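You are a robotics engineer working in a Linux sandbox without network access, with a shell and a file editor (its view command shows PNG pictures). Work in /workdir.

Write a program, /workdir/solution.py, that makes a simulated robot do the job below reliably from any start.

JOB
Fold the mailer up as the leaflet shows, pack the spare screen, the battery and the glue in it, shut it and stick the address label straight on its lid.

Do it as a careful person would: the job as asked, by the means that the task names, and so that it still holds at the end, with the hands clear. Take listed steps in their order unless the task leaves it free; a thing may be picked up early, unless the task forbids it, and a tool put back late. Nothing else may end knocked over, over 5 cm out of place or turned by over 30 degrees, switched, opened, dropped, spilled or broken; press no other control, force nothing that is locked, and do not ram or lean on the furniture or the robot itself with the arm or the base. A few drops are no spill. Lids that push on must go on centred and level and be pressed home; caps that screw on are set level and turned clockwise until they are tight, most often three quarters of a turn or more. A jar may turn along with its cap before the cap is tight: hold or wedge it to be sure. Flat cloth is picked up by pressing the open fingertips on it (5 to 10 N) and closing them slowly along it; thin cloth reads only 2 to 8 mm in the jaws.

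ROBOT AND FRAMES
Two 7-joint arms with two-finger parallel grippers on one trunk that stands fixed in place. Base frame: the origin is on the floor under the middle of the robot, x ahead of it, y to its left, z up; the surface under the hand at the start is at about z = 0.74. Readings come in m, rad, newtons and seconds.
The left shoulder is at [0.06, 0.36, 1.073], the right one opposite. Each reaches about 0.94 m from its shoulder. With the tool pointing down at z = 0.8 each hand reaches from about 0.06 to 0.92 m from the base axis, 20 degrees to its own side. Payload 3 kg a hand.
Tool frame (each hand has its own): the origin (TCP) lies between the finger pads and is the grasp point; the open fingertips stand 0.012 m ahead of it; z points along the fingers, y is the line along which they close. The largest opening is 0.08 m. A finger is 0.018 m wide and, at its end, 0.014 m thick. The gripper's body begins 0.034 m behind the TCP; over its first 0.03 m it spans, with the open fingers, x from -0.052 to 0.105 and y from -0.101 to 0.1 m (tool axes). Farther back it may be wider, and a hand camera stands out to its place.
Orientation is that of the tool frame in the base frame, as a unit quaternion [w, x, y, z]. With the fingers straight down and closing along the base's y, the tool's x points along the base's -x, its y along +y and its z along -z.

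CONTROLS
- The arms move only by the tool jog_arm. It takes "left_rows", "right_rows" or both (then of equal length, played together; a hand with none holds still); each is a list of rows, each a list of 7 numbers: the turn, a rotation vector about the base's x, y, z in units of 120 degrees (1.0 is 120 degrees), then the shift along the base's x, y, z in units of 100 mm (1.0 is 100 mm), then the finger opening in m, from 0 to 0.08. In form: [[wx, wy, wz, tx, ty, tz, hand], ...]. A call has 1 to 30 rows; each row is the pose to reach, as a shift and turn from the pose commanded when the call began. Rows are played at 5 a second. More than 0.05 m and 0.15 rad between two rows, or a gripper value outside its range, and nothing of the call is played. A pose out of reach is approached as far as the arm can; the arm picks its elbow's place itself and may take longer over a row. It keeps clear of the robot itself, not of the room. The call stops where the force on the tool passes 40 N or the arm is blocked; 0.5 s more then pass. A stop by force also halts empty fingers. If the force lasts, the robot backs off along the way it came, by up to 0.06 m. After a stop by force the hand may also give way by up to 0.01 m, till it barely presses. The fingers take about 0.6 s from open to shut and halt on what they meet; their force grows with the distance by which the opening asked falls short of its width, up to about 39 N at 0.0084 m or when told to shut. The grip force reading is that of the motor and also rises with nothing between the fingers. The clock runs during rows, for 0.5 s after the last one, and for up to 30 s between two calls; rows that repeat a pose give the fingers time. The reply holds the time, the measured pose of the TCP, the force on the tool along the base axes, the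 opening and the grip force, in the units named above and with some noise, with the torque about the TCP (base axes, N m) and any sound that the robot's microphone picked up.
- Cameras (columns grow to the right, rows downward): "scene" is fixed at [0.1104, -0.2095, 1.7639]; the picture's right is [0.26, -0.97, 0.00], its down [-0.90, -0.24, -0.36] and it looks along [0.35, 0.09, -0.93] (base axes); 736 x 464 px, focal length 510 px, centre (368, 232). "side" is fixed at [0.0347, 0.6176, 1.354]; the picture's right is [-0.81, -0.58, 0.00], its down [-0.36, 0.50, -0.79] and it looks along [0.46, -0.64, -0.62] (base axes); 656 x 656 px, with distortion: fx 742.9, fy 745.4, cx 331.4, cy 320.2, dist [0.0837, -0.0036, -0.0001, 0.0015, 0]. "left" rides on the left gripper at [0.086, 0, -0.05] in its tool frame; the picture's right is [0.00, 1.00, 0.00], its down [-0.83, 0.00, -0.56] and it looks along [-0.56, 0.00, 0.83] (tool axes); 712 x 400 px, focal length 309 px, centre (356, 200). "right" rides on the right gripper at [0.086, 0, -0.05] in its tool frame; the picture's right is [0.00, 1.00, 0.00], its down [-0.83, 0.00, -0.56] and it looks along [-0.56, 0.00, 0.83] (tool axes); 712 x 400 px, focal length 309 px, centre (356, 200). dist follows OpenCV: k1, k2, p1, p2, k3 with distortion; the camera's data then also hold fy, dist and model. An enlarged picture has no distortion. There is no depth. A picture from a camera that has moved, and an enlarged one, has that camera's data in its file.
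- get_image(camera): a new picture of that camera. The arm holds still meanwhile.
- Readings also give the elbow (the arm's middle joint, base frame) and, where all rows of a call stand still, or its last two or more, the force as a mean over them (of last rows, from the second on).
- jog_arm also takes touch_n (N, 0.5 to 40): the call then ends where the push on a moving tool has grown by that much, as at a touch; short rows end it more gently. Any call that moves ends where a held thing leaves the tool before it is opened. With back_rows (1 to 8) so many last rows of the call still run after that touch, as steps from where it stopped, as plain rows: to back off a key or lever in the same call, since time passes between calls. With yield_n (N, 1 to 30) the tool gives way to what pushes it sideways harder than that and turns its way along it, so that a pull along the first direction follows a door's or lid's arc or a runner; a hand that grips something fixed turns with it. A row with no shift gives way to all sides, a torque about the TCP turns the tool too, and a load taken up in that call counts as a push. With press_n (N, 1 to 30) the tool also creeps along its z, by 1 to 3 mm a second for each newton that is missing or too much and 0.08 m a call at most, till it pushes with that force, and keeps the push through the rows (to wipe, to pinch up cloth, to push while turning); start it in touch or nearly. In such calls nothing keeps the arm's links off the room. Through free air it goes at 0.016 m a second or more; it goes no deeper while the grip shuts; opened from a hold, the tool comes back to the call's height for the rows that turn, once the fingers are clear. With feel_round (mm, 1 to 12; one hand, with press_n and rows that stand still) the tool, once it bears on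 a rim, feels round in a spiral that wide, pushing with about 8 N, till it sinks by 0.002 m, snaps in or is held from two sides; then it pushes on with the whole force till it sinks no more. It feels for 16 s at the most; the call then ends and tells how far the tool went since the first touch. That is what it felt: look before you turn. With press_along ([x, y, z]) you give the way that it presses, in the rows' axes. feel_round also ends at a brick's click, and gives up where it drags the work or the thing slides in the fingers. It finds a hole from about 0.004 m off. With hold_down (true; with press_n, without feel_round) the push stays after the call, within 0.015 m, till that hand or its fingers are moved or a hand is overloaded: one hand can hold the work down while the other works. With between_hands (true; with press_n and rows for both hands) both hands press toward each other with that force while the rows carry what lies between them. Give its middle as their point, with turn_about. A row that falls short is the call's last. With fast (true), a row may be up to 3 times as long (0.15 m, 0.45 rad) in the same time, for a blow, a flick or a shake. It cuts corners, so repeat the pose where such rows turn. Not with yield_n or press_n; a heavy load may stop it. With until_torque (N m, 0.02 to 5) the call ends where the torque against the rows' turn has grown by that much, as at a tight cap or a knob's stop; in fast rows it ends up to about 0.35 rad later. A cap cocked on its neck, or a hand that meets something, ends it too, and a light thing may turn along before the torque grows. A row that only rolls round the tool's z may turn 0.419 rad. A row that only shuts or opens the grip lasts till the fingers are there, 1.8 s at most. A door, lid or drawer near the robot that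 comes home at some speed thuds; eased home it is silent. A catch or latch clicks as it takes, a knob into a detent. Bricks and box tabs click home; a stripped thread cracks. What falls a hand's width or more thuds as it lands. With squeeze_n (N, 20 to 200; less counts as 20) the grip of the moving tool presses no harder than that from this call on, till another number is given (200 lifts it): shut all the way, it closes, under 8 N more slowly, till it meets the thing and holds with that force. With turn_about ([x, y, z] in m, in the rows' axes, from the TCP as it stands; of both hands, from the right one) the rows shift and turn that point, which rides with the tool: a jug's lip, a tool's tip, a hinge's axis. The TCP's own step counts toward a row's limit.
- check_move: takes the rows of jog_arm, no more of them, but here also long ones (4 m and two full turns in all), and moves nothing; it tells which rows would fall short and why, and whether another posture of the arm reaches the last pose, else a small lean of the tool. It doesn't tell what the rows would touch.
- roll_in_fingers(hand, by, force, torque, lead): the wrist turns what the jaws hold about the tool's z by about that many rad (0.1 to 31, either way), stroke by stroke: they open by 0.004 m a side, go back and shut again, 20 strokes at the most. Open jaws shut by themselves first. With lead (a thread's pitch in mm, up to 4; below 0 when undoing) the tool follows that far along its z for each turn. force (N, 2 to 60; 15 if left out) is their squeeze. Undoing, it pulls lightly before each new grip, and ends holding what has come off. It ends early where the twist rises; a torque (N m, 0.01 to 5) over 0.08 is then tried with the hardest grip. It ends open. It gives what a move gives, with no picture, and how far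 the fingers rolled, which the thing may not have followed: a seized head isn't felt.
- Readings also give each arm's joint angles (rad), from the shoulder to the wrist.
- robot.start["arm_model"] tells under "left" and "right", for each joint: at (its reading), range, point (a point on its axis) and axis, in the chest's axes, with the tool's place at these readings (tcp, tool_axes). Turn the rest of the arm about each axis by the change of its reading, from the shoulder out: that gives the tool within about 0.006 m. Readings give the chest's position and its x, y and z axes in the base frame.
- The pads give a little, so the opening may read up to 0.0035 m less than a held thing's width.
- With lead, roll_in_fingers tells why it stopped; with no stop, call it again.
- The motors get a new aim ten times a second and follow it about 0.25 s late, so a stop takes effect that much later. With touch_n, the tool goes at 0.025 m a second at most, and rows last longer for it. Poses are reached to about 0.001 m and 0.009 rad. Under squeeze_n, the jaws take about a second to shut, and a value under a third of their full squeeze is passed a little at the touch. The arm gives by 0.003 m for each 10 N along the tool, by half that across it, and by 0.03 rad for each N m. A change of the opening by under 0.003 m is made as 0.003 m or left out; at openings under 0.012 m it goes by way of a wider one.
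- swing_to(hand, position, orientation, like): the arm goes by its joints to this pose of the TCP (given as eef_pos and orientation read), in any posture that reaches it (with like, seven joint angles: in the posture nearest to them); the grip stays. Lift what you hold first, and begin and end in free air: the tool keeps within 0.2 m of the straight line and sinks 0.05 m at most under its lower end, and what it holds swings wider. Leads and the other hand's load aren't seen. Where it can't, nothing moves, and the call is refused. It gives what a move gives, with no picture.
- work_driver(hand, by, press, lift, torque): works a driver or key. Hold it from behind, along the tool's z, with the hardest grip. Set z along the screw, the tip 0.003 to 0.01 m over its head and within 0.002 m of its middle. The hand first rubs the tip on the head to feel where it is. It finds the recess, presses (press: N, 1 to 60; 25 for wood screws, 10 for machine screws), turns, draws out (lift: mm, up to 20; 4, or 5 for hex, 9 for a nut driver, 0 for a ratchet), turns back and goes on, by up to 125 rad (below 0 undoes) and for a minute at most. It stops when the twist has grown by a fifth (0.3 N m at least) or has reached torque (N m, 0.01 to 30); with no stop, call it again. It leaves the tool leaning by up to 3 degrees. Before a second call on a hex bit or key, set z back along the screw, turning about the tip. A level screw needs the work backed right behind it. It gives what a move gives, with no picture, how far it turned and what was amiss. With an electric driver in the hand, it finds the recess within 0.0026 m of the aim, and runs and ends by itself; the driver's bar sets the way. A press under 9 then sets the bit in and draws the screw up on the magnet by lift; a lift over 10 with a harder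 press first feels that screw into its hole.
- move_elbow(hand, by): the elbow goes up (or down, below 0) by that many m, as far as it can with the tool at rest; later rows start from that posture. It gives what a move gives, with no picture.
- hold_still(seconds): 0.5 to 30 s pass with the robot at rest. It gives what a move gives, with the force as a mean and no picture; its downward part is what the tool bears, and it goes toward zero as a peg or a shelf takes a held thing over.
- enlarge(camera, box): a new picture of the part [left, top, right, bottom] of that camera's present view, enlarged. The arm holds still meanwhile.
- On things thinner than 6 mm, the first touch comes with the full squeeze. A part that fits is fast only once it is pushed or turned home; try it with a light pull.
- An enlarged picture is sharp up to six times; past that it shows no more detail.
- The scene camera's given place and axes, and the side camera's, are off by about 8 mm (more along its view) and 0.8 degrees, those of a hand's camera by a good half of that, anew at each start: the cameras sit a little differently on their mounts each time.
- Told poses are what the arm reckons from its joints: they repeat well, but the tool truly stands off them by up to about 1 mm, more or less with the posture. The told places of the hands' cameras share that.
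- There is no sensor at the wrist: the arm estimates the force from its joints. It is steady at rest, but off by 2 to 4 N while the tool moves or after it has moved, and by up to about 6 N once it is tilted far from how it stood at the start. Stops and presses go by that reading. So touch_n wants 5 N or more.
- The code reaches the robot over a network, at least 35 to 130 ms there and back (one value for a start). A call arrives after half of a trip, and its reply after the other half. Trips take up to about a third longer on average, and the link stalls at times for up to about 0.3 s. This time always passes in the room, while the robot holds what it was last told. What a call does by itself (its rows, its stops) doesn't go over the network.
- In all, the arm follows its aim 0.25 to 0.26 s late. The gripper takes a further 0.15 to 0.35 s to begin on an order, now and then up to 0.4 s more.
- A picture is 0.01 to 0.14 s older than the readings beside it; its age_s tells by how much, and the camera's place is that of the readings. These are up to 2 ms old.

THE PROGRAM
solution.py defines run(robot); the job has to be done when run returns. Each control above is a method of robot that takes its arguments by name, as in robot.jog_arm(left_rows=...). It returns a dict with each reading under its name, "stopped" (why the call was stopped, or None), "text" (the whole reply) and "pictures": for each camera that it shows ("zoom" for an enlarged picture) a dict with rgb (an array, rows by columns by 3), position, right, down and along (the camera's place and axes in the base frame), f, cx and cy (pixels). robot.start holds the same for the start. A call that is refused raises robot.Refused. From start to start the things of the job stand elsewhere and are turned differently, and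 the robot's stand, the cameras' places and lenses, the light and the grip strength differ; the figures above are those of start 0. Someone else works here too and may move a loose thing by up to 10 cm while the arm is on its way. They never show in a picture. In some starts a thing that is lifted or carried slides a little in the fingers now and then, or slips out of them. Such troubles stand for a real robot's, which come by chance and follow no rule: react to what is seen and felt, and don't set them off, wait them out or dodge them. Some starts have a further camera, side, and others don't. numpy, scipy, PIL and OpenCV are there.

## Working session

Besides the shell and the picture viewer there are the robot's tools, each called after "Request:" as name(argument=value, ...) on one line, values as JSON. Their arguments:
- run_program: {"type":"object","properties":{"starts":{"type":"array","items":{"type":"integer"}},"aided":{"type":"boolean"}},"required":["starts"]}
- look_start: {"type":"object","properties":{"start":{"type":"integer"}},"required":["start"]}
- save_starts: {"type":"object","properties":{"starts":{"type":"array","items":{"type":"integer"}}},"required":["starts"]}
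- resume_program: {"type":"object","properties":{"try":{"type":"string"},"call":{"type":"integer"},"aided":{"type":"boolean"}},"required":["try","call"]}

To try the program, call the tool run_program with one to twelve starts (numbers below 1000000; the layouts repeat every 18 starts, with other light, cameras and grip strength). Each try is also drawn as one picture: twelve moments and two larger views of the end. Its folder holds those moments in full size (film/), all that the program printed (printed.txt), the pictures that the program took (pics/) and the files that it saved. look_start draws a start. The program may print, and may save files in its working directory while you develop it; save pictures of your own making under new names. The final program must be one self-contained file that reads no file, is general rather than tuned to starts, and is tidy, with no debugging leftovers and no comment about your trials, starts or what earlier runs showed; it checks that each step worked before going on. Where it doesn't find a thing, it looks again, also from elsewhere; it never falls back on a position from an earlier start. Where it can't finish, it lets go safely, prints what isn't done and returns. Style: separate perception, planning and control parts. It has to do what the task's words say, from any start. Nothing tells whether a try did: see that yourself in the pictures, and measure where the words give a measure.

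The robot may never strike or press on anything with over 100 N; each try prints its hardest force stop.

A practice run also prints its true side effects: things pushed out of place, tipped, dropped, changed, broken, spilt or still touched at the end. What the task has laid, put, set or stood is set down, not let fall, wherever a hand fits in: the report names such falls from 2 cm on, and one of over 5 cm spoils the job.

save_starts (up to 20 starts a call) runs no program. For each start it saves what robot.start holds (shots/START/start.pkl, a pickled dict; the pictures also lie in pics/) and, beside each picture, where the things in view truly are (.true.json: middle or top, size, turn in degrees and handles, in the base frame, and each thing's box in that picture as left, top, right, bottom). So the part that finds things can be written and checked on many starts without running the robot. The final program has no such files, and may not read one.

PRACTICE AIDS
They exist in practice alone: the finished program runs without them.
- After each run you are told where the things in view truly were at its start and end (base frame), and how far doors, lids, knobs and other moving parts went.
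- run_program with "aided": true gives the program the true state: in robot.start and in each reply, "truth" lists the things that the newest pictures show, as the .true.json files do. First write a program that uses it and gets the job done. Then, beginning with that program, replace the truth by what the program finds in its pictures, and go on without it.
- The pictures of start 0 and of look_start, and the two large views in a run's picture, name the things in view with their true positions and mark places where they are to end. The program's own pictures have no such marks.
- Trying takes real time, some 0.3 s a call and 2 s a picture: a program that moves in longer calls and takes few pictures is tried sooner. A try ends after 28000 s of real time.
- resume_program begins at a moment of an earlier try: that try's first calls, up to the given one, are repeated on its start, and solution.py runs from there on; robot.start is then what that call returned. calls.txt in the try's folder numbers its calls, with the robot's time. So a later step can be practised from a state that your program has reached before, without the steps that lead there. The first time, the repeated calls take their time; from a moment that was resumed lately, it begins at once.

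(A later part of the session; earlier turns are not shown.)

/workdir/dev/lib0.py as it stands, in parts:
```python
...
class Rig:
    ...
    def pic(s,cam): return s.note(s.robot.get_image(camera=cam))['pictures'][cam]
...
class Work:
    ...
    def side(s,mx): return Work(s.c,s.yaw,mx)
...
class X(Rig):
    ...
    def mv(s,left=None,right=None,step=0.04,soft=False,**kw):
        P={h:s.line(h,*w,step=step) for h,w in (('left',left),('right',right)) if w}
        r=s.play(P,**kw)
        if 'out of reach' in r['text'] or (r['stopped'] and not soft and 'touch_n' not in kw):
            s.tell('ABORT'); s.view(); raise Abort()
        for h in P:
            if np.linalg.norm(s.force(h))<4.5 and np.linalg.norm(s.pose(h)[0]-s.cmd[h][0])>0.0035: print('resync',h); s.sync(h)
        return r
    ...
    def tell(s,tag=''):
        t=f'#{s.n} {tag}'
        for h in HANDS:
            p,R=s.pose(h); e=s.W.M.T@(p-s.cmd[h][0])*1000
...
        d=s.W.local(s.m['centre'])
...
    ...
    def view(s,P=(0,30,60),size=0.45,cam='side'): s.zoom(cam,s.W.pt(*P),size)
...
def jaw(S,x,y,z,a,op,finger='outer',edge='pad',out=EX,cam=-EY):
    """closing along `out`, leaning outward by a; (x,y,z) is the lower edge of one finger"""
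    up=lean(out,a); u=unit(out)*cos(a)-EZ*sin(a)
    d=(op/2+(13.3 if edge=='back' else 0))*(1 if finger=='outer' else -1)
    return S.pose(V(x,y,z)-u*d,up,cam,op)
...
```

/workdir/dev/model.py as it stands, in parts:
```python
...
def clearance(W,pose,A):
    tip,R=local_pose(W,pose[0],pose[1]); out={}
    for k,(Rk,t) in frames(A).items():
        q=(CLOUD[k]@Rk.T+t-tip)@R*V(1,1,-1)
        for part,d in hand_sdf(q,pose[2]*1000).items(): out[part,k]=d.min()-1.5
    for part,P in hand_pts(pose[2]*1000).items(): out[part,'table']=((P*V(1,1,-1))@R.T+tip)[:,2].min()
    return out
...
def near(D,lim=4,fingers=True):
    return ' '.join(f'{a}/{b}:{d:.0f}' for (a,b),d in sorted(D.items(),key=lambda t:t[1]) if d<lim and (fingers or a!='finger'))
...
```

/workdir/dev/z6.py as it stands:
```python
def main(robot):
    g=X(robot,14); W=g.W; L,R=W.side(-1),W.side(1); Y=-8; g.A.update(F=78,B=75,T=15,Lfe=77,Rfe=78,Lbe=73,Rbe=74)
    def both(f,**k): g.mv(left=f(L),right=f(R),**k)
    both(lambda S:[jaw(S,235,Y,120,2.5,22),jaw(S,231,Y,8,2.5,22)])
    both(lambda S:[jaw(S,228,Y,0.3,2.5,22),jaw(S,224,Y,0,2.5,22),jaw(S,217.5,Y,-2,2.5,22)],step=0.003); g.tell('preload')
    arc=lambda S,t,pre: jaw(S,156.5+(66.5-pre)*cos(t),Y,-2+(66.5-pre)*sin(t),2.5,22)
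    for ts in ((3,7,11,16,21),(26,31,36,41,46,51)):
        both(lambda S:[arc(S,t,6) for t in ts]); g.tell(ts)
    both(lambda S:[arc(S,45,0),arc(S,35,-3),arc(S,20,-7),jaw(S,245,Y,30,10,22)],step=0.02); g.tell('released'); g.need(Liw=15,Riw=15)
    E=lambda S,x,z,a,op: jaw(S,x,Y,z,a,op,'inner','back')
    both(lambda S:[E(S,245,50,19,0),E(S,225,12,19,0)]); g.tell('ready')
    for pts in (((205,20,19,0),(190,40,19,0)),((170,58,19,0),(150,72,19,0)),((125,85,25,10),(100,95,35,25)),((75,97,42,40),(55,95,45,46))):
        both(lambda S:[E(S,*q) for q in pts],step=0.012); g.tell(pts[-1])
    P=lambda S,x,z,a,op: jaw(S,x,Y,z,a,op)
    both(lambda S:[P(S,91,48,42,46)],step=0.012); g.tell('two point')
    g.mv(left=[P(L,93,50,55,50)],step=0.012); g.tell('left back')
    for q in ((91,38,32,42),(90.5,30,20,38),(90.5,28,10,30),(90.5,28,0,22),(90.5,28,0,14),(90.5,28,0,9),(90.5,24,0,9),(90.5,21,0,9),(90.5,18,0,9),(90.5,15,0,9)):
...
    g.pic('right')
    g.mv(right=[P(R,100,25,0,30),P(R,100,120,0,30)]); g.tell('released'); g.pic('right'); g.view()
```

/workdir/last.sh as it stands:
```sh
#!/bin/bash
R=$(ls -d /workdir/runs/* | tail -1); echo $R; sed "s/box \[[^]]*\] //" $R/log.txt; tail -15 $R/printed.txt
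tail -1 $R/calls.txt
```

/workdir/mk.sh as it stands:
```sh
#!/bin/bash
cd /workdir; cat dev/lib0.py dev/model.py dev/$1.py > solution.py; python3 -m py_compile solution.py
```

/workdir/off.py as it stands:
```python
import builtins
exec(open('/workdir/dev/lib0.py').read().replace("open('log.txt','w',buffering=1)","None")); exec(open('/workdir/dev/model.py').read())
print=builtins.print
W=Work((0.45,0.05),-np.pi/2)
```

Request:
resume_program(try="060_start14", call=88, aided=true)

```text
start 14: the program ran to its end; ended at 294 s after 7 calls; force stops 0; side effects: none; picture: runs/062_start14/film.png
truly, at the start (base frame, m): mailer middle [0.449, 0.106, 0.741], turned -86.0 degrees; spare screen middle [0.583, 0.398, 0.748], turned -55.0 degrees; mailer inside top [0.453, 0.106, 0.743], turned -86.0 degrees; battery middle [0.48, 0.523, 0.748], turned -6.0 degrees; glue middle [0.7, 0.265, 0.749], turned -145.0 degrees; address label middle [0.588, -0.326, 0.815], turned -82.0 degrees; mailer left inner wall middle [0.435, 0.297, 0.741], turned to -0.0 degrees (shut 90.0, open 0.0); label feeder middle [0.628, -0.32, 0.777], turned -82.0 degrees; mailer right lid wing middle [0.616, 0.017, 0.741], turned to 0.0 degrees (shut 90.0, open 0.0); mailer left wall top middle [0.437, 0.262, 0.741], turned to -0.0 degrees (shut 90.0, open 0.0); mailer right back ear middle [0.536, 0.005, 0.741], turned to 0.0 degrees (shut 90.0, open 0.0); mailer left outer wall middle [0.44, 0.226, 0.741], turned to -0.0 degrees (shut 90.0, open 0.0); mailer right inner wall middle [0.463, -0.086, 0.741], turned to -0.0 degrees (shut 90.0, open 0.0); mailer left back ear middle [0.521, 0.217, 0.741], turned to 0.0 degrees (shut 90.0, open 0.0); mailer right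 wall top middle [0.46, -0.051, 0.741], turned to -0.0 degrees (shut 90.0, open 0.0); mailer right outer wall middle [0.457, -0.015, 0.741], turned to -0.0 degrees (shut 90.0, open 0.0)
truly, at the end (base frame, m): mailer middle [0.453, 0.077, 0.742], turned -86.0 degrees; spare screen middle [0.583, 0.398, 0.748], turned -55.0 degrees; mailer inside top [0.457, 0.077, 0.743], turned -86.0 degrees; battery middle [0.48, 0.523, 0.748], turned -6.0 degrees; glue middle [0.7, 0.265, 0.749], turned -145.0 degrees; address label middle [0.588, -0.326, 0.815], turned -82.0 degrees; mailer left inner wall middle [0.441, 0.268, 0.743], turned to 1.0 degrees (shut 90.0, open 0.0); mailer right inner wall middle [0.466, -0.114, 0.743], turned to 1.2 degrees (shut 90.0, open 0.0); mailer left wall top middle [0.443, 0.234, 0.742], turned to 0.8 degrees (shut 90.0, open 0.0); mailer right wall top middle [0.464, -0.079, 0.742], turned to 1.3 degrees (shut 90.0, open 0.0); mailer left outer wall middle [0.445, 0.198, 0.741], turned to -0.0 degrees (shut 90.0, open 0.0); mailer right outer wall middle [0.461, -0.044, 0.741], turned to -0.0 degrees (shut 90.0, open 0.0); mailer left front ear middle [0.412, 0.164, 0.776], turned to 76.8 degrees (shut 90.0, open 0.0); mailer right front ear middle [0.424, -0.014, 0.776], turned to 78.4 degrees (shut 90.0, open 0.0); mailer left back ear middle [0.486, 0.171, 0.777], turned to 72.7 degrees (shut 90.0, open 0.0); mailer right back ear middle [0.497, -0.011, 0.777], turned to 73.7 degrees (shut 90.0, open 0.0)
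truly, parts that move: mailer left inner wall turns from 90 (shut) to 0 (open) degrees: -0 at the start, -0 to 1 on the way, 1 at the end; mailer right lid wing turns from 90 (shut) to 0 (open) degrees: 0 at the start, 0 to 0 on the way, 0 at the end; mailer left wall top turns from 90 (shut) to 0 (open) degrees: -0 at the start, -0.5 to 0.8 on the way, 0.8 at the end; mailer right back ear turns from 90 (shut) to 0 (open) degrees: 0 at the start, 0 to 73.8 on the way, 73.7 at the end; mailer left outer wall turns from 90 (shut) to 0 (open) degrees: -0 at the start, -0 to -0 on the way, -0 at the end; mailer right inner wall turns from 90 (shut) to 0 (open) degrees: -0 at the start, -0 to 1.2 on the way, 1.2 at the end; mailer left back ear turns from 90 (shut) to 0 (open) degrees: 0 at the start, 0 to 72.8 on the way, 72.7 at the end; mailer right wall top turns from 90 (shut) to 0 (open) degrees: -0 at the start, -0.4 to 1.3 on the way, 1.3 at the end
```

```bash
cd /workdir; ./last.sh
```

```text
/workdir/runs/062_start14
#3 preload |l e-7,0,4 F-22,-2,13 |r e8,0,4 F19,-2,9 |box 0,1,2 y-86 t0 Rbe=74 Rfe=78 F=78 B=75 T=15 Lfe=77 Lbe=73 [l Liw:-1 table:1] [r Riw:-1 table:2]
#4 (3, 7, 11, 16, 21) |box -2,0,2 y-86 t0  
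#5 (26, 31, 36, 41, 46, 51) |box -2,0,2 y-86 t0  
#6 released |box -2,0,2 y-86 t0  
FAILED {'Liw': 15, 'Riw': 15}
95 294.0 s enlarge
```

```bash
cd /workdir; cat > /tmp/a.py <<'EOF'
exec(open('/workdir/off.py').read())
S=W.side(1)
for F,e in ((84,78),(76,72)):
  A=dict(F=F,B=F-2,T=15,Rfe=e,Rbe=e)
  for op,a in ((40,5),(46,4.5),(54,4),(62,3.5),(80,2.5)):
    for Y in (-8,0): print(F,op,Y,near(clearance(W,jaw(S,222,Y,0.5,a,op),A),7,False))
EOF
python3 /tmp/a.py
```

```text
84 40 -8 
84 40 0 
84 46 -8 
84 46 0 
84 54 -8 slab/Rfe:3 slab/Rbe:5
84 54 0 slab/Rbe:3 slab/Rfe:3
84 62 -8 slab/Rfe:-1 slab/Rbe:3
84 62 0 slab/Rbe:-2 slab/Rfe:-1
84 80 -8 slab/Rfe:-7 slab/Rbe:3
84 80 0 slab/Rbe:-5 slab/Rfe:-4
76 40 -8 slab/Rfe:6
76 40 0 slab/Rfe:7
76 46 -8 slab/Rfe:3
76 46 0 slab/Rfe:4 slab/Rbe:5
76 54 -8 slab/Rfe:-2
76 54 0 slab/Rfe:2 slab/Rbe:3
76 62 -8 slab/Rfe:-6
76 62 0 slab/Rfe:1 slab/Rbe:3
76 80 -8 slab/Rfe:-6
76 80 0 slab/Rfe:1 slab/Rbe:2
```

```bash
cd /workdir; sed -i 's/2.5,22)/4,54)/g; s/Y=-8/Y=-3/; s/jaw(S,231,Y,8/jaw(S,233,Y,8/; s/jaw(S,217.5,Y,-2,/jaw(S,217.5,Y,-1,/; s/Y,-2+(66.5-pre)/Y,-1+(66.5-pre)/' dev/z6.py; ./mk.sh z6
```

```text
(no output)
```

Request:
resume_program(try="060_start14", call=88, aided=true)

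```text
start 14: the program ran to its end; ended at 298 s after 9 calls; force stops 1, the hardest at 40 N; side effects: order mailer right inner is still touched; order mailer left inner is still touched; picture: runs/063_start14/film.png
truly, at the start (base frame, m): mailer middle [0.449, 0.106, 0.741], turned -86.0 degrees; spare screen middle [0.583, 0.398, 0.748], turned -55.0 degrees; mailer inside top [0.453, 0.106, 0.743], turned -86.0 degrees; battery middle [0.48, 0.523, 0.748], turned -6.0 degrees; glue middle [0.7, 0.265, 0.749], turned -145.0 degrees; address label middle [0.588, -0.326, 0.815], turned -82.0 degrees; mailer left inner wall middle [0.435, 0.297, 0.741], turned to -0.0 degrees (shut 90.0, open 0.0); label feeder middle [0.628, -0.32, 0.777], turned -82.0 degrees; mailer right lid wing middle [0.616, 0.017, 0.741], turned to 0.0 degrees (shut 90.0, open 0.0); mailer left wall top middle [0.437, 0.262, 0.741], turned to -0.0 degrees (shut 90.0, open 0.0); mailer right back ear middle [0.536, 0.005, 0.741], turned to 0.0 degrees (shut 90.0, open 0.0); mailer left outer wall middle [0.44, 0.226, 0.741], turned to -0.0 degrees (shut 90.0, open 0.0); mailer right inner wall middle [0.463, -0.086, 0.741], turned to -0.0 degrees (shut 90.0, open 0.0); mailer left back ear middle [0.521, 0.217, 0.741], turned to 0.0 degrees (shut 90.0, open 0.0); mailer right wall top middle [0.46, -0.051, 0.741], turned to -0.0 degrees (shut 90.0, open 0.0); mailer right outer wall middle [0.457, -0.015, 0.741], turned to -0.0 degrees (shut 90.0, open 0.0)
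truly, at the end (base frame, m): mailer middle [0.455, 0.075, 0.741], turned -86.0 degrees; spare screen middle [0.583, 0.398, 0.748], turned -55.0 degrees; mailer inside top [0.459, 0.075, 0.743], turned -86.0 degrees; battery middle [0.48, 0.523, 0.748], turned -6.0 degrees; glue middle [0.7, 0.265, 0.749], turned -145.0 degrees; address label middle [0.588, -0.326, 0.815], turned -82.0 degrees; mailer right inner wall middle [0.468, -0.11, 0.762], turned to 33.9 degrees (shut 90.0, open 0.0); mailer left inner wall middle [0.441, 0.259, 0.761], turned to 32.1 degrees (shut 90.0, open 0.0); mailer right wall top middle [0.466, -0.082, 0.742], turned to 4.5 degrees (shut 90.0, open 0.0); mailer left wall top middle [0.444, 0.231, 0.742], turned to 5.2 degrees (shut 90.0, open 0.0); mailer right outer wall middle [0.463, -0.046, 0.741], turned to -0.0 degrees (shut 90.0, open 0.0); mailer left outer wall middle [0.446, 0.195, 0.741], turned to -0.0 degrees (shut 90.0, open 0.0); mailer right front ear middle [0.426, -0.017, 0.776], turned to 78.3 degrees (shut 90.0, open 0.0); mailer left front ear middle [0.413, 0.162, 0.776], turned to 76.8 degrees (shut 90.0, open 0.0); mailer right back ear middle [0.499, -0.013, 0.777], turned to 73.7 degrees (shut 90.0, open 0.0); mailer left back ear middle [0.486, 0.168, 0.777], turned to 72.7 degrees (shut 90.0, open 0.0)
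truly, parts that move: mailer left inner wall turns from 90 (shut) to 0 (open) degrees: -0 at the start, -0 to 48.3 on the way, 32.1 at the end; mailer right lid wing turns from 90 (shut) to 0 (open) degrees: 0 at the start, 0 to 0 on the way, 0 at the end; mailer left wall top turns from 90 (shut) to 0 (open) degrees: -0 at the start, -0.5 to 7.3 on the way, 5.2 at the end; mailer right back ear turns from 90 (shut) to 0 (open) degrees: 0 at the start, 0 to 73.8 on the way, 73.7 at the end; mailer left outer wall turns from 90 (shut) to 0 (open) degrees: -0 at the start, -0.1 to -0 on the way, -0 at the end; mailer right inner wall turns from 90 (shut) to 0 (open) degrees: -0 at the start, -0 to 50.4 on the way, 33.9 at the end; mailer left back ear turns from 90 (shut) to 0 (open) degrees: 0 at the start, 0 to 72.8 on the way, 72.7 at the end; mailer right wall top turns from 90 (shut) to 0 (open) degrees: -0 at the start, -0.4 to 7.4 on the way, 4.5 at the end
```

```bash
cd /workdir; ./last.sh
```

```text
/workdir/runs/063_start14
#3 preload |l e-7,-1,2 F-17,-1,9 |r e6,1,2 F16,-2,6 |box -1,1,2 y-86 t0 Rbe=74 Rfe=78 F=77 B=75 T=15 Lfe=77 Lbe=73 [l Liw:-2 table:0 Ltop:2] [r Riw:-1 table:0 Rtop:2]
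#4 (3, 7, 11, 16, 21) |l e-8,-1,1 F-18,-2,5 |r e8,1,1 F19,-3,4 |box 0,1,1 y-86 t0 Riw=10 Liw=10 Rtop=7 Ltop=7 [l Liw:-1] [r Riw:-2]
#5 (26, 31, 36, 41, 46, 51) |l e-7,-1,4 F-17,-4,18 |r e5,1,6 F16,-3,17 |box 0,1,2 y-86 t0 Riw=50 Liw=48 Rtop=1 Ltop=1 [l Liw:-1] [r Riw:-2]
#6 released |l e-2,-1,-0 F-1,0,0 |box -1,1,1 y-86 t0 Riw=22 Liw=21 
#7 ready |box -1,1,1 y-86 t0  
STOP 8 stopped in row 4 (left hand): the force on the tool passed its limit at 40 N (the readings are from after the stop); the commanded pose is now the measured one
#8 ABORT |l e0,0,0 F-5,-2,2 |box 1,2,1 y-86 t0 Riw=35 Liw=37 Rtop=4 Ltop=4 [l Liw:-5] [r Riw:-6]
97 298.4 s enlarge
```

```bash
cd /workdir; python3 - <<'EOF'
s=open('dev/z6.py').read()
s=s.replace("((205,20,19,0),(190,40,19,0)),((170,58,19,0),(150,72,19,0)),((125,85,25,10)","((215,26,19,0),(203,41,19,0),(186,57,19,0)),((170,67,19,0),(150,77,19,0)),((125,87,25,10)")
a=s.index("    both(lambda S:[jaw(S,235"); b=s.index("    E=lambda")
s=s[:a]+s[b:]
s=s.replace("    both(lambda S:[E(S,245,50,19,0),E(S,225,12,19,0)]); g.tell('ready')\n","")
open('dev/z7.py','w').write(s)
EOF
./mk.sh z7
```

```text
(no output)
```

Request:
resume_program(try="063_start14", call=95, aided=true)

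```text
start 14: the program ran to its end; ended at 305 s after 6 calls; force stops 1, the hardest at 41 N; side effects: order mailer right roll is still touched; order mailer left inner is still touched; picture: runs/064_start14/film.png
truly, at the start (base frame, m): mailer middle [0.449, 0.106, 0.741], turned -86.0 degrees; spare screen middle [0.583, 0.398, 0.748], turned -55.0 degrees; mailer inside top [0.453, 0.106, 0.743], turned -86.0 degrees; battery middle [0.48, 0.523, 0.748], turned -6.0 degrees; glue middle [0.7, 0.265, 0.749], turned -145.0 degrees; address label middle [0.588, -0.326, 0.815], turned -82.0 degrees; mailer left inner wall middle [0.435, 0.297, 0.741], turned to -0.0 degrees (shut 90.0, open 0.0); label feeder middle [0.628, -0.32, 0.777], turned -82.0 degrees; mailer right lid wing middle [0.616, 0.017, 0.741], turned to 0.0 degrees (shut 90.0, open 0.0); mailer left wall top middle [0.437, 0.262, 0.741], turned to -0.0 degrees (shut 90.0, open 0.0); mailer right back ear middle [0.536, 0.005, 0.741], turned to 0.0 degrees (shut 90.0, open 0.0); mailer left outer wall middle [0.44, 0.226, 0.741], turned to -0.0 degrees (shut 90.0, open 0.0); mailer right inner wall middle [0.463, -0.086, 0.741], turned to -0.0 degrees (shut 90.0, open 0.0); mailer left back ear middle [0.521, 0.217, 0.741], turned to 0.0 degrees (shut 90.0, open 0.0); mailer right wall top middle [0.46, -0.051, 0.741], turned to -0.0 degrees (shut 90.0, open 0.0); mailer right outer wall middle [0.457, -0.015, 0.741], turned to -0.0 degrees (shut 90.0, open 0.0)
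truly, at the end (base frame, m): mailer middle [0.456, 0.076, 0.741], turned -86.0 degrees; spare screen middle [0.583, 0.398, 0.748], turned -55.0 degrees; mailer inside top [0.46, 0.076, 0.743], turned -86.0 degrees; battery middle [0.48, 0.523, 0.748], turned -6.0 degrees; glue middle [0.7, 0.265, 0.749], turned -145.0 degrees; address label middle [0.588, -0.326, 0.815], turned -82.0 degrees; mailer left inner wall middle [0.449, 0.171, 0.803], turned to -14.3 degrees (shut 90.0, open 0.0); mailer right inner wall middle [0.461, -0.005, 0.81], turned to 30.3 degrees (shut 90.0, open 0.0); mailer right wall top middle [0.463, -0.038, 0.802], turned to 74.9 degrees (shut 90.0, open 0.0); mailer left wall top middle [0.447, 0.203, 0.791], turned to 123.2 degrees (shut 90.0, open 0.0); mailer right outer wall middle [0.463, -0.027, 0.771], turned to 63.7 degrees (shut 90.0, open 0.0); mailer left outer wall middle [0.448, 0.186, 0.766], turned to 48.5 degrees (shut 90.0, open 0.0); mailer left front ear middle [0.414, 0.158, 0.777], turned to 90.7 degrees (shut 90.0, open 0.0); mailer right front ear middle [0.425, -0.015, 0.777], turned to 79.8 degrees (shut 90.0, open 0.0); mailer left back ear middle [0.489, 0.164, 0.778], turned to 86.6 degrees (shut 90.0, open 0.0); mailer right back ear middle [0.501, -0.011, 0.778], turned to 77.9 degrees (shut 90.0, open 0.0)
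truly, parts that move: mailer left inner wall turns from 90 (shut) to 0 (open) degrees: -0 at the start, -14.3 to 75.2 on the way, -14.3 at the end; mailer right lid wing turns from 90 (shut) to 0 (open) degrees: 0 at the start, 0 to 0 on the way, 0 at the end; mailer left wall top turns from 90 (shut) to 0 (open) degrees: -0 at the start, -0.5 to 123.3 on the way, 123.2 at the end; mailer right back ear turns from 90 (shut) to 0 (open) degrees: 0 at the start, 0 to 78.1 on the way, 77.9 at the end; mailer left outer wall turns from 90 (shut) to 0 (open) degrees: -0 at the start, -0.1 to 48.5 on the way, 48.5 at the end; mailer right inner wall turns from 90 (shut) to 0 (open) degrees: -0 at the start, -0 to 76.1 on the way, 30.3 at the end; mailer left back ear turns from 90 (shut) to 0 (open) degrees: 0 at the start, 0 to 86.6 on the way, 86.6 at the end; mailer right wall top turns from 90 (shut) to 0 (open) degrees: -0 at the start, -0.4 to 74.9 on the way, 74.9 at the end
```

```bash
cd /workdir; ./last.sh
```

```text
/workdir/runs/064_start14
#2 (186, 57, 19, 0) |l e-1,0,0 F-3,-1,3 |r e1,0,-0 F4,-1,1 |box 0,1,1 y-86 t0 Liw=48 Riw=49 Ltop=12 Rtop=12 Low=4 Row=4 Lfe=77 Rfe=78 Rbe=74 Lbe=73 F=78 B=75 T=15 [l Liw:-4] [r Riw:-3]
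#3 (150, 77, 19, 0) |box 0,1,2 y-86 t0 Liw=70 Riw=69 Ltop=13 Rtop=13 Low=15 Row=16 [l Liw:-0] [r Riw:1]
#4 (100, 95, 35, 25) |box 0,1,1 y-86 t0 Liw=75 Riw=76 Ltop=12 Rtop=11 Low=46 Row=46 [l Liw:1] [r Riw:1]
STOP 5 stopped in row 4 (right hand): the force on the tool passed its limit at 41 N (the readings are from after the stop); the commanded pose is now the measured one
#5 ABORT |l e0,0,0 F-11,-4,12 |r e0,0,0 F4,-3,9 |box 0,2,1 y-86 t0 Liw=-14 Riw=30 Ltop=123 Rtop=75 Low=48 Row=64 Lfe=91 Rbe=78 Lbe=86 F=76 B=72 [l Liw:-0] [r Row:-0 Rtop:-0 Riw:0]
101 305.4 s enlarge
```

```bash
cd /workdir; cat > dev/z7.py <<'EOF'
def main(robot):
    g=X(robot,14); W=g.W; L,R=W.side(-1),W.side(1); Y=-3; g.A.update(F=78,B=75,T=15,Lfe=77,Rfe=78,Lbe=73,Rbe=74)
    def both(f,**k): g.mv(left=f(L),right=f(R),**k)
    E=lambda S,x,z,a,op: jaw(S,x,Y,z,a,op,'inner','back')
    for pts in (((219,24,27,0),(209,39,35,0),(194,52,42,0),(178,62,45,0)),((157,76,45,0),(131,87,45,0)),((103,91,42,0),(74,91,38,0)),((66,92,36,20),(57,93,36,44))):
        both(lambda S:[E(S,*q) for q in pts],step=0.012); g.tell(pts[-1])
    P=lambda S,x,z,a,op: jaw(S,x,Y,z,a,op)
    both(lambda S:[P(S,93,50,42,46)],step=0.012); g.tell('two point')
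    g.mv(left=[P(L,93,50,55,50)],step=0.012); g.tell('left back')
    for q in ((91,38,32,42),(90.5,32,20,38),(90.5,30,10,30),(90.5,30,0,22),(90.5,30,0,14),(90.5,30,0,9),(90.5,25,0,9),(90.5,21,0,9),(90.5,18,0,9),(90.5,15,0,9)):
        g.mv(right=[P(R,*q)],step=0.008); g.tell((q,g.last['right_opening'],g.last['right_gripper_force']))
    g.pic('right')
    g.mv(right=[P(R,100,25,0,30),P(R,100,120,0,30)]); g.tell('released'); g.pic('right'); g.view()
EOF
./mk.sh z7
```

```text
(no output)
```

Request:
resume_program(try="063_start14", call=95, aided=true)

```text
start 14: the program ran to its end; ended at 307 s after 7 calls; force stops 1, the hardest at 52 N; side effects: order mailer right inner is still touched; order mailer left inner is still touched; picture: runs/065_start14/film.png
truly, at the start (base frame, m): mailer middle [0.449, 0.106, 0.741], turned -86.0 degrees; spare screen middle [0.583, 0.398, 0.748], turned -55.0 degrees; mailer inside top [0.453, 0.106, 0.743], turned -86.0 degrees; battery middle [0.48, 0.523, 0.748], turned -6.0 degrees; glue middle [0.7, 0.265, 0.749], turned -145.0 degrees; address label middle [0.588, -0.326, 0.815], turned -82.0 degrees; mailer left inner wall middle [0.435, 0.297, 0.741], turned to -0.0 degrees (shut 90.0, open 0.0); label feeder middle [0.628, -0.32, 0.777], turned -82.0 degrees; mailer right lid wing middle [0.616, 0.017, 0.741], turned to 0.0 degrees (shut 90.0, open 0.0); mailer left wall top middle [0.437, 0.262, 0.741], turned to -0.0 degrees (shut 90.0, open 0.0); mailer right back ear middle [0.536, 0.005, 0.741], turned to 0.0 degrees (shut 90.0, open 0.0); mailer left outer wall middle [0.44, 0.226, 0.741], turned to -0.0 degrees (shut 90.0, open 0.0); mailer right inner wall middle [0.463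, -0.086, 0.741], turned to -0.0 degrees (shut 90.0, open 0.0); mailer left back ear middle [0.521, 0.217, 0.741], turned to 0.0 degrees (shut 90.0, open 0.0); mailer right wall top middle [0.46, -0.051, 0.741], turned to -0.0 degrees (shut 90.0, open 0.0); mailer right outer wall middle [0.457, -0.015, 0.741], turned to -0.0 degrees (shut 90.0, open 0.0)
truly, at the end (base frame, m): mailer middle [0.456, 0.075, 0.741], turned -86.0 degrees; spare screen middle [0.583, 0.398, 0.748], turned -55.0 degrees; mailer inside top [0.46, 0.076, 0.743], turned -86.0 degrees; battery middle [0.48, 0.523, 0.748], turned -6.0 degrees; glue middle [0.7, 0.265, 0.749], turned -145.0 degrees; address label middle [0.588, -0.326, 0.815], turned -82.0 degrees; mailer left inner wall middle [0.449, 0.191, 0.797], turned to 110.7 degrees (shut 90.0, open 0.0); mailer right inner wall middle [0.464, -0.038, 0.799], turned to 109.7 degrees (shut 90.0, open 0.0); mailer left front ear middle [0.412, 0.166, 0.777], turned to 66.0 degrees (shut 90.0, open 0.0); mailer right wall top middle [0.465, -0.065, 0.786], turned to 10.2 degrees (shut 90.0, open 0.0); mailer left wall top middle [0.448, 0.218, 0.783], turned to 10.1 degrees (shut 90.0, open 0.0); mailer right front ear middle [0.424, -0.019, 0.777], turned to 68.9 degrees (shut 90.0, open 0.0); mailer left back ear middle [0.491, 0.169, 0.777], turned to 72.8 degrees (shut 90.0, open 0.0); mailer right back ear middle [0.502, -0.013, 0.778], turned to 73.8 degrees (shut 90.0, open 0.0); mailer left outer wall middle [0.449, 0.19, 0.761], turned to 36.3 degrees (shut 90.0, open 0.0); mailer right outer wall middle [0.464, -0.038, 0.762], turned to 39.6 degrees (shut 90.0, open 0.0)
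truly, parts that move: mailer left inner wall turns from 90 (shut) to 0 (open) degrees: -0 at the start, -0 to 110.7 on the way, 110.7 at the end; mailer right lid wing turns from 90 (shut) to 0 (open) degrees: 0 at the start, 0 to 0 on the way, 0 at the end; mailer left wall top turns from 90 (shut) to 0 (open) degrees: -0 at the start, -0 to 13.6 on the way, 10.1 at the end; mailer right back ear turns from 90 (shut) to 0 (open) degrees: 0 at the start, 0 to 77.8 on the way, 73.8 at the end; mailer left outer wall turns from 90 (shut) to 0 (open) degrees: -0 at the start, -0 to 62.7 on the way, 36.3 at the end; mailer right inner wall turns from 90 (shut) to 0 (open) degrees: -0 at the start, -0 to 109.8 on the way, 109.7 at the end; mailer left back ear turns from 90 (shut) to 0 (open) degrees: 0 at the start, 0 to 77.8 on the way, 72.8 at the end; mailer right wall top turns from 90 (shut) to 0 (open) degrees: -0 at the start, -0 to 13.2 on the way, 10.2 at the end
```

```bash
cd /workdir; ./last.sh
```

```text
/workdir/runs/065_start14
#2 (178, 62, 45, 0) |l e-0,0,0 F-4,-0,1 |box 1,1,1 y-86 t0 Liw=47 Riw=49 Ltop=12 Rtop=12 Low=9 Row=9 Lfe=77 Rfe=78 Rbe=74 Lbe=73 F=78 B=75 T=15 [l Liw:0] [r Riw:-0]
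#3 (131, 87, 45, 0) |box 1,-0,1 y-86 t0 Liw=68 Riw=69 Low=30 Row=30 [l Liw:1] [r Riw:0]
#4 (74, 91, 38, 0) |l e0,-0,1 F-2,-3,3 |box 1,-0,1 y-86 t0 Liw=86 Riw=88 Low=63 Row=63 Lfe=80 Rfe=80 Rbe=78 Lbe=78 B=71 [l Liw:0] [r Riw:0]
#5 (57, 93, 36, 44) |l e-4,1,5 F-9,-4,14 |r e3,0,6 F6,-6,16 |box 1,1,1 y-86 t0 Liw=108 Riw=107 Low=37 Row=40 Lfe=66 Rfe=68 Rbe=74 Lbe=73 F=76 [l Liw:-1] [r Riw:-1]
STOP 6 stopped in row 1 (right hand): the force on the tool passed its limit at 52 N (the readings are from after the stop); the commanded pose is now the measured one
#6 ABORT |l e0,0,0 F-5,-0,8 |r e0,0,0 F4,0,7 |box 1,3,1 y-87 t0 Liw=111 Riw=110 Ltop=10 Rtop=10 [l Liw:-0] [r Riw:-1]
102 306.6 s enlarge
```

```bash
cd /workdir; ls; ls dev; cat dev/lib0.py
```

```text
__pycache__
dev
geo.py
last.sh
mk.sh
mont.py
off.py
pics
rect.py
runs
shots
solution.py
start0
survey.py
tab.py
e1.py
e10.py
e11.py
e12.py
e13.py
e14.py
e15.py
e16.py
e17.py
e18.py
e2.py
e3.py
e4.py
e5.py
e6.py
e7.py
e8.py
e9.py
lib0.py
model.py
x1.py
x2.py
x3.py
x4.py
x5.py
y0.py
y1.py
y2.py
z1.py
z2.py
z3.py
z4.py
z5.py
z6.py
z7.py
import numpy as np, time, pickle, os
from scipy.spatial.transform import Rotation as Rot
from PIL import Image
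np.set_printoptions(precision=4, suppress=True, linewidth=200)
HANDS=('left','right')
_log=open('log.txt','w',buffering=1)
import builtins
def print(*a,**k): builtins.print(*a,**k,file=_log)
SHORT={'front wall':'F','back wall':'B','lid':'LID','tuck flap':'T'}
for _s in ('left','right'):
    for _n,_k in (('front ear','fe'),('back ear','be'),('outer wall','ow'),('wall top','top'),('inner wall','iw'),('lid wing','wing')): SHORT[_s+' '+_n]=_s[0].upper()+_k
def unit(v):
    v=np.asarray(v,float); return v/np.linalg.norm(v)
def rotv(v): return Rot.from_rotvec(v).as_matrix()
def rz(a): return rotv([0,0,a])
def frame(z,y=None,x=None):
    z=unit(z)
    if y is not None:
        y=np.asarray(y,float); y=unit(y-z*(y@z)); x=np.cross(y,z)
    else:
        x=np.asarray(x,float); x=unit(x-z*(x@z)); y=np.cross(z,x)
    return np.c_[x,y,z]
def qmat(q): return Rot.from_quat([q[1],q[2],q[3],q[0]]).as_matrix()
class Rig:
    def __init__(s,robot):
        s.robot=robot; s.last=robot.start; s.n=0; s.cmd={}
        s.note(robot.hold_still(seconds=0.7))
        for h in HANDS: s.sync(h); s.cmd[h][2]=min(0.08,max(0,s.last[h+'_opening']))
    def note(s,r):
        s.n+=1
        if 'left_eef_pos' in r: s.last=r
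        s.reply=r
        return r
    def pose(s,h): return np.array(s.last[h+'_eef_pos']),qmat(s.last[h+'_orientation'])
    def force(s,h): return np.array(s.last[h+'_contact_force'])
    def sync(s,h):
        p,R=s.pose(h); s.cmd[h]=[p,R,s.cmd[h][2] if h in s.cmd else 0.08]
    def rows(s,h,path):
        p0,R0,_=s.cmd[h]
        return [[*map(float,Rot.from_matrix(R@R0.T).as_rotvec()/np.radians(120)),*map(float,(p-p0)/0.1),float(g)] for p,R,g in path]
    def play(s,paths,**kw):
        n=max(len(p) for p in paths.values())
        paths={h:list(p)+[p[-1]]*(n-len(p)) for h,p in paths.items()}
        for i in range(0,n,30):
            r=s.note(s.robot.jog_arm(**{h+'_rows':s.rows(h,p[i:i+30]) for h,p in paths.items()},**kw))
            for h,p in paths.items(): s.cmd[h]=list(p[i:i+30][-1])
            if r['stopped']:
                print('STOP',s.n,r['stopped'])
                for h in paths: s.sync(h)
                return r
        return r
    def line(s,h,*wps,step=0.04,turn=0.13):
        out=[];cur=s.cmd[h]
        for w in wps:
            p=cur[0] if w[0] is None else np.asarray(w[0],float); R=cur[1] if len(w)<2 or w[1] is None else w[1]; g=cur[2] if len(w)<3 or w[2] is None else w[2]
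            st=w[3] if len(w)>3 else step
            rv=Rot.from_matrix(R@cur[1].T).as_rotvec()
            n=max(1,int(np.ceil(max(np.linalg.norm(p-cur[0])/st,np.linalg.norm(rv)/turn)-1e-9)))
            out+=[(cur[0]+(p-cur[0])*k/n,rotv(rv*k/n)@cur[1],g) for k in range(1,n+1)]
            cur=[p,R,g]
        return out
    def go(s,h,*wps,step=0.04,**kw): return s.play({h:s.line(h,*wps,step=step)},**kw)
    def free(s,h):
        want=list(s.cmd[h]); p,R=s.pose(h)
        if np.linalg.norm(p-want[0])>0.0015 or np.linalg.norm(Rot.from_matrix(R@want[1].T).as_rotvec())>0.012:
            s.sync(h); s.go(h,want)
    def show(s,tag=''):
        t=f'#{s.n} t={s.last["time_s"]} {tag}'
        for h in HANDS:
            p,R=s.pose(h)
            t+=f' | {h[0]} e{np.linalg.norm(p-s.cmd[h][0])*1000:.1f}/{np.degrees(np.linalg.norm(Rot.from_matrix(R@s.cmd[h][1].T).as_rotvec())):.1f} F'+','.join(f'{f:.0f}' for f in s.force(h))
        print(t,'|',angles(s.last))
        base=('time_s','left_','right_','chest','left joints allow','right joints allow')
        for l in s.last['text'].split('\n'):
            if not l.startswith(base+('stops so far',)): print('     >',l[:150])
    def pic(s,cam): return s.note(s.robot.get_image(camera=cam))['pictures'][cam]
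    def zoom(s,cam,P,size):
        c=s.cams[cam]
        d=np.asarray(P)-c['position']; z=d@c['along']
        u=c['cx']+c['f']*(d@c['right'])/z; v=c['cy']+c['f']*(d@c['down'])/z
        H,W=c['rgb'].shape[:2]; hh=c['f']*size/z/2; hw=hh*W/H
        u=np.clip(u,hw,W-hw); v=np.clip(v,hh,H-hh)
        return s.note(s.robot.enlarge(camera=cam,box=[int(u-hw),int(v-hh),int(u+hw),int(v+hh)]))['pictures']['zoom']
def truth(r): return {t['name']:t for t in r.get('truth',[])}
def angles(r):
    T=truth(r)
    m=T.get('mailer')
    return (f"box {m['centre']} {m['yaw']} tilt {m['tilt']} " if m else '')+' '.join(f"{SHORT[n[7:]]}={t['now']:.0f}" for n,t in sorted(T.items()) if 'now' in t and abs(t['now'])>0.5)
class Abort(Exception): pass
class Work:
    """mm frame on the table, optionally mirrored in x"""
    def __init__(s,c,yaw,mx=1):
        s.c=np.array([c[0],c[1],0.74]); s.yaw=yaw; s.M=rz(yaw)@np.diag([mx,1,1.])
    def side(s,mx): return Work(s.c,s.yaw,mx)
    def pt(s,*v): return s.c+s.M@np.array(v,float)/1000
    def dir(s,*v): return s.M@np.array(v,float)
    def local(s,p): return s.M.T@(np.asarray(p)-s.c)*1000
    def pose(s,tip,up,cam,op,off=(0,0,0)):
        """tip: fingertip-plane centre (mm), up: from tips to wrist, cam: camera side; op in mm"""
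        R=frame(-s.dir(*up),x=s.dir(*cam))
        return (s.pt(*(np.asarray(tip,float)+off))-0.012*R[:,2],R,op/1000)
sin=lambda a: np.sin(np.radians(a)); cos=lambda a: np.cos(np.radians(a))
def V(*v): return np.array(v,float)
EX,EY,EZ=np.eye(3)
def lean(d,a): return EZ*cos(a)+unit(d)*sin(a)
class X(Rig):
    def __init__(s,robot,start):
        super().__init__(robot); s0=pickle.load(open(f'/workdir/shots/{start}/start.pkl','rb')); s.cams=s0['pictures']; s.arms=s0['arm_model']; s.A={}; s.seen(s.last); s.locate()
    def seen(s,r):
        for n,t in truth(r).items():
            if 'now' in t: s.A[SHORT[n[7:]]]=t['now']
            if n=='mailer': s.m=t
        T={SHORT[n[7:]]:t for n,t in truth(r).items() if 'now' in t}
        for par,kids in (('F',('Lfe','Rfe')),('B',('Lbe','Rbe','LID','Lwing','Rwing','T'))):
            kids=[k for k in kids if k in T]
            if par not in T and kids and hasattr(s,'m') and s.m['tilt']<2:
                Wm=Work(s.m['centre'],np.radians(s.m['yaw'])); best=[]
                for a in np.arange(-5,145,1.0):
                    Fm=frames({**s.A,par:a}); e=0
                    for k in kids:
                        P=np.array(PANELS[k][3]); c=V(*(P.min(0)+P.max(0))/2,1.5); e+=np.sum((Fm[k][0]@c+Fm[k][1]-Wm.local(T[k]['centre']))**2)
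                    best.append((e,a))
                s.A[par]=min(best)[1]
    def note(s,r):
        super().note(r)
        if hasattr(s,'A'): s.seen(r)
        for l in r['text'].split('\n'):
            if not l.startswith(('time_s','left_','right_','chest','left joints allow','right joints allow','stops so far','stopped in')) and l.strip() and not r.get('pictures'): print('     >',l[:170])
        return r
    def locate(s):
        s.W=Work(s.m['centre'],np.radians(s.m['yaw'])); return s.W
    def mv(s,left=None,right=None,step=0.04,soft=False,**kw):
        P={h:s.line(h,*w,step=step) for h,w in (('left',left),('right',right)) if w}
        r=s.play(P,**kw)
        if 'out of reach' in r['text'] or (r['stopped'] and not soft and 'touch_n' not in kw):
            s.tell('ABORT'); s.view(); raise Abort()
        for h in P:
            if np.linalg.norm(s.force(h))<4.5 and np.linalg.norm(s.pose(h)[0]-s.cmd[h][0])>0.0035: print('resync',h); s.sync(h)
        return r
    def up(s,h,dz): return (s.cmd[h][0]+[0,0,dz/1000],)
    def wait(s,t): s.note(s.robot.hold_still(seconds=t))
    def tell(s,tag=''):
        t=f'#{s.n} {tag}'
        for h in HANDS:
            p,R=s.pose(h); e=s.W.M.T@(p-s.cmd[h][0])*1000
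            if np.linalg.norm(e)>1.5 or np.linalg.norm(s.force(h))>4: t+=f' |{h[0]} e'+','.join(f'{f:.0f}' for f in e)+' F'+','.join(f'{f:.0f}' for f in s.W.M.T@s.force(h))
        d=s.W.local(s.m['centre'])
        print(t,f"|box {d[0]:.0f},{d[1]:.0f},{d[2]:.0f} y{s.m['yaw']:.0f} t{s.m['tilt']}",' '.join(f'{k}={v:.0f}' for k,v in s.changed().items()),s.touching())
    def changed(s):
        if not hasattr(s,'told'): s.told={}
        c={k:v for k,v in s.A.items() if abs(v-s.told.get(k,0))>1.5}; s.told.update(c); return c
    def need(s,**k):
        if any(s.A.get(n,0)<v for n,v in k.items()): print('FAILED',k); s.view(); raise Abort()
    def touching(s):
        Wm=Work(s.m['centre'],np.radians(s.m['yaw'])); P={h:(*s.pose(h),s.last[h+'_opening']) for h in HANDS}
        t=[(h[0],near(clearance(Wm,P[h],s.A),2)) for h in HANDS]+[('hands',near(hand_gap(Wm,P['left'],P['right']),8)),('arms',near(arm_gap(s.arms,s.last),45).split(' ')[0])]
        return ' '.join(f'[{a} {b}]' for a,b in t if b).replace('finger/','')
    def view(s,P=(0,30,60),size=0.45,cam='side'): s.zoom(cam,s.W.pt(*P),size)
def run(robot):
    try: main(robot)
    except Abort: pass
def jaw(S,x,y,z,a,op,finger='outer',edge='pad',out=EX,cam=-EY):
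    """closing along `out`, leaning outward by a; (x,y,z) is the lower edge of one finger"""
    up=lean(out,a); u=unit(out)*cos(a)-EZ*sin(a)
    d=(op/2+(13.3 if edge=='back' else 0))*(1 if finger=='outer' else -1)
    return S.pose(V(x,y,z)-u*d,up,cam,op)
def nose(S,x,y,z,a,op=0,out=EX,camera=1):
    """fingers side by side, leaning outward by a; (x,y,z) is the tips' inward edge; camera outward (1) or inward (-1)"""
    u=unit(out)*cos(a)-EZ*sin(a)
    return S.pose(V(x,y,z)+u*8.5,lean(out,a),u*camera,op)
```

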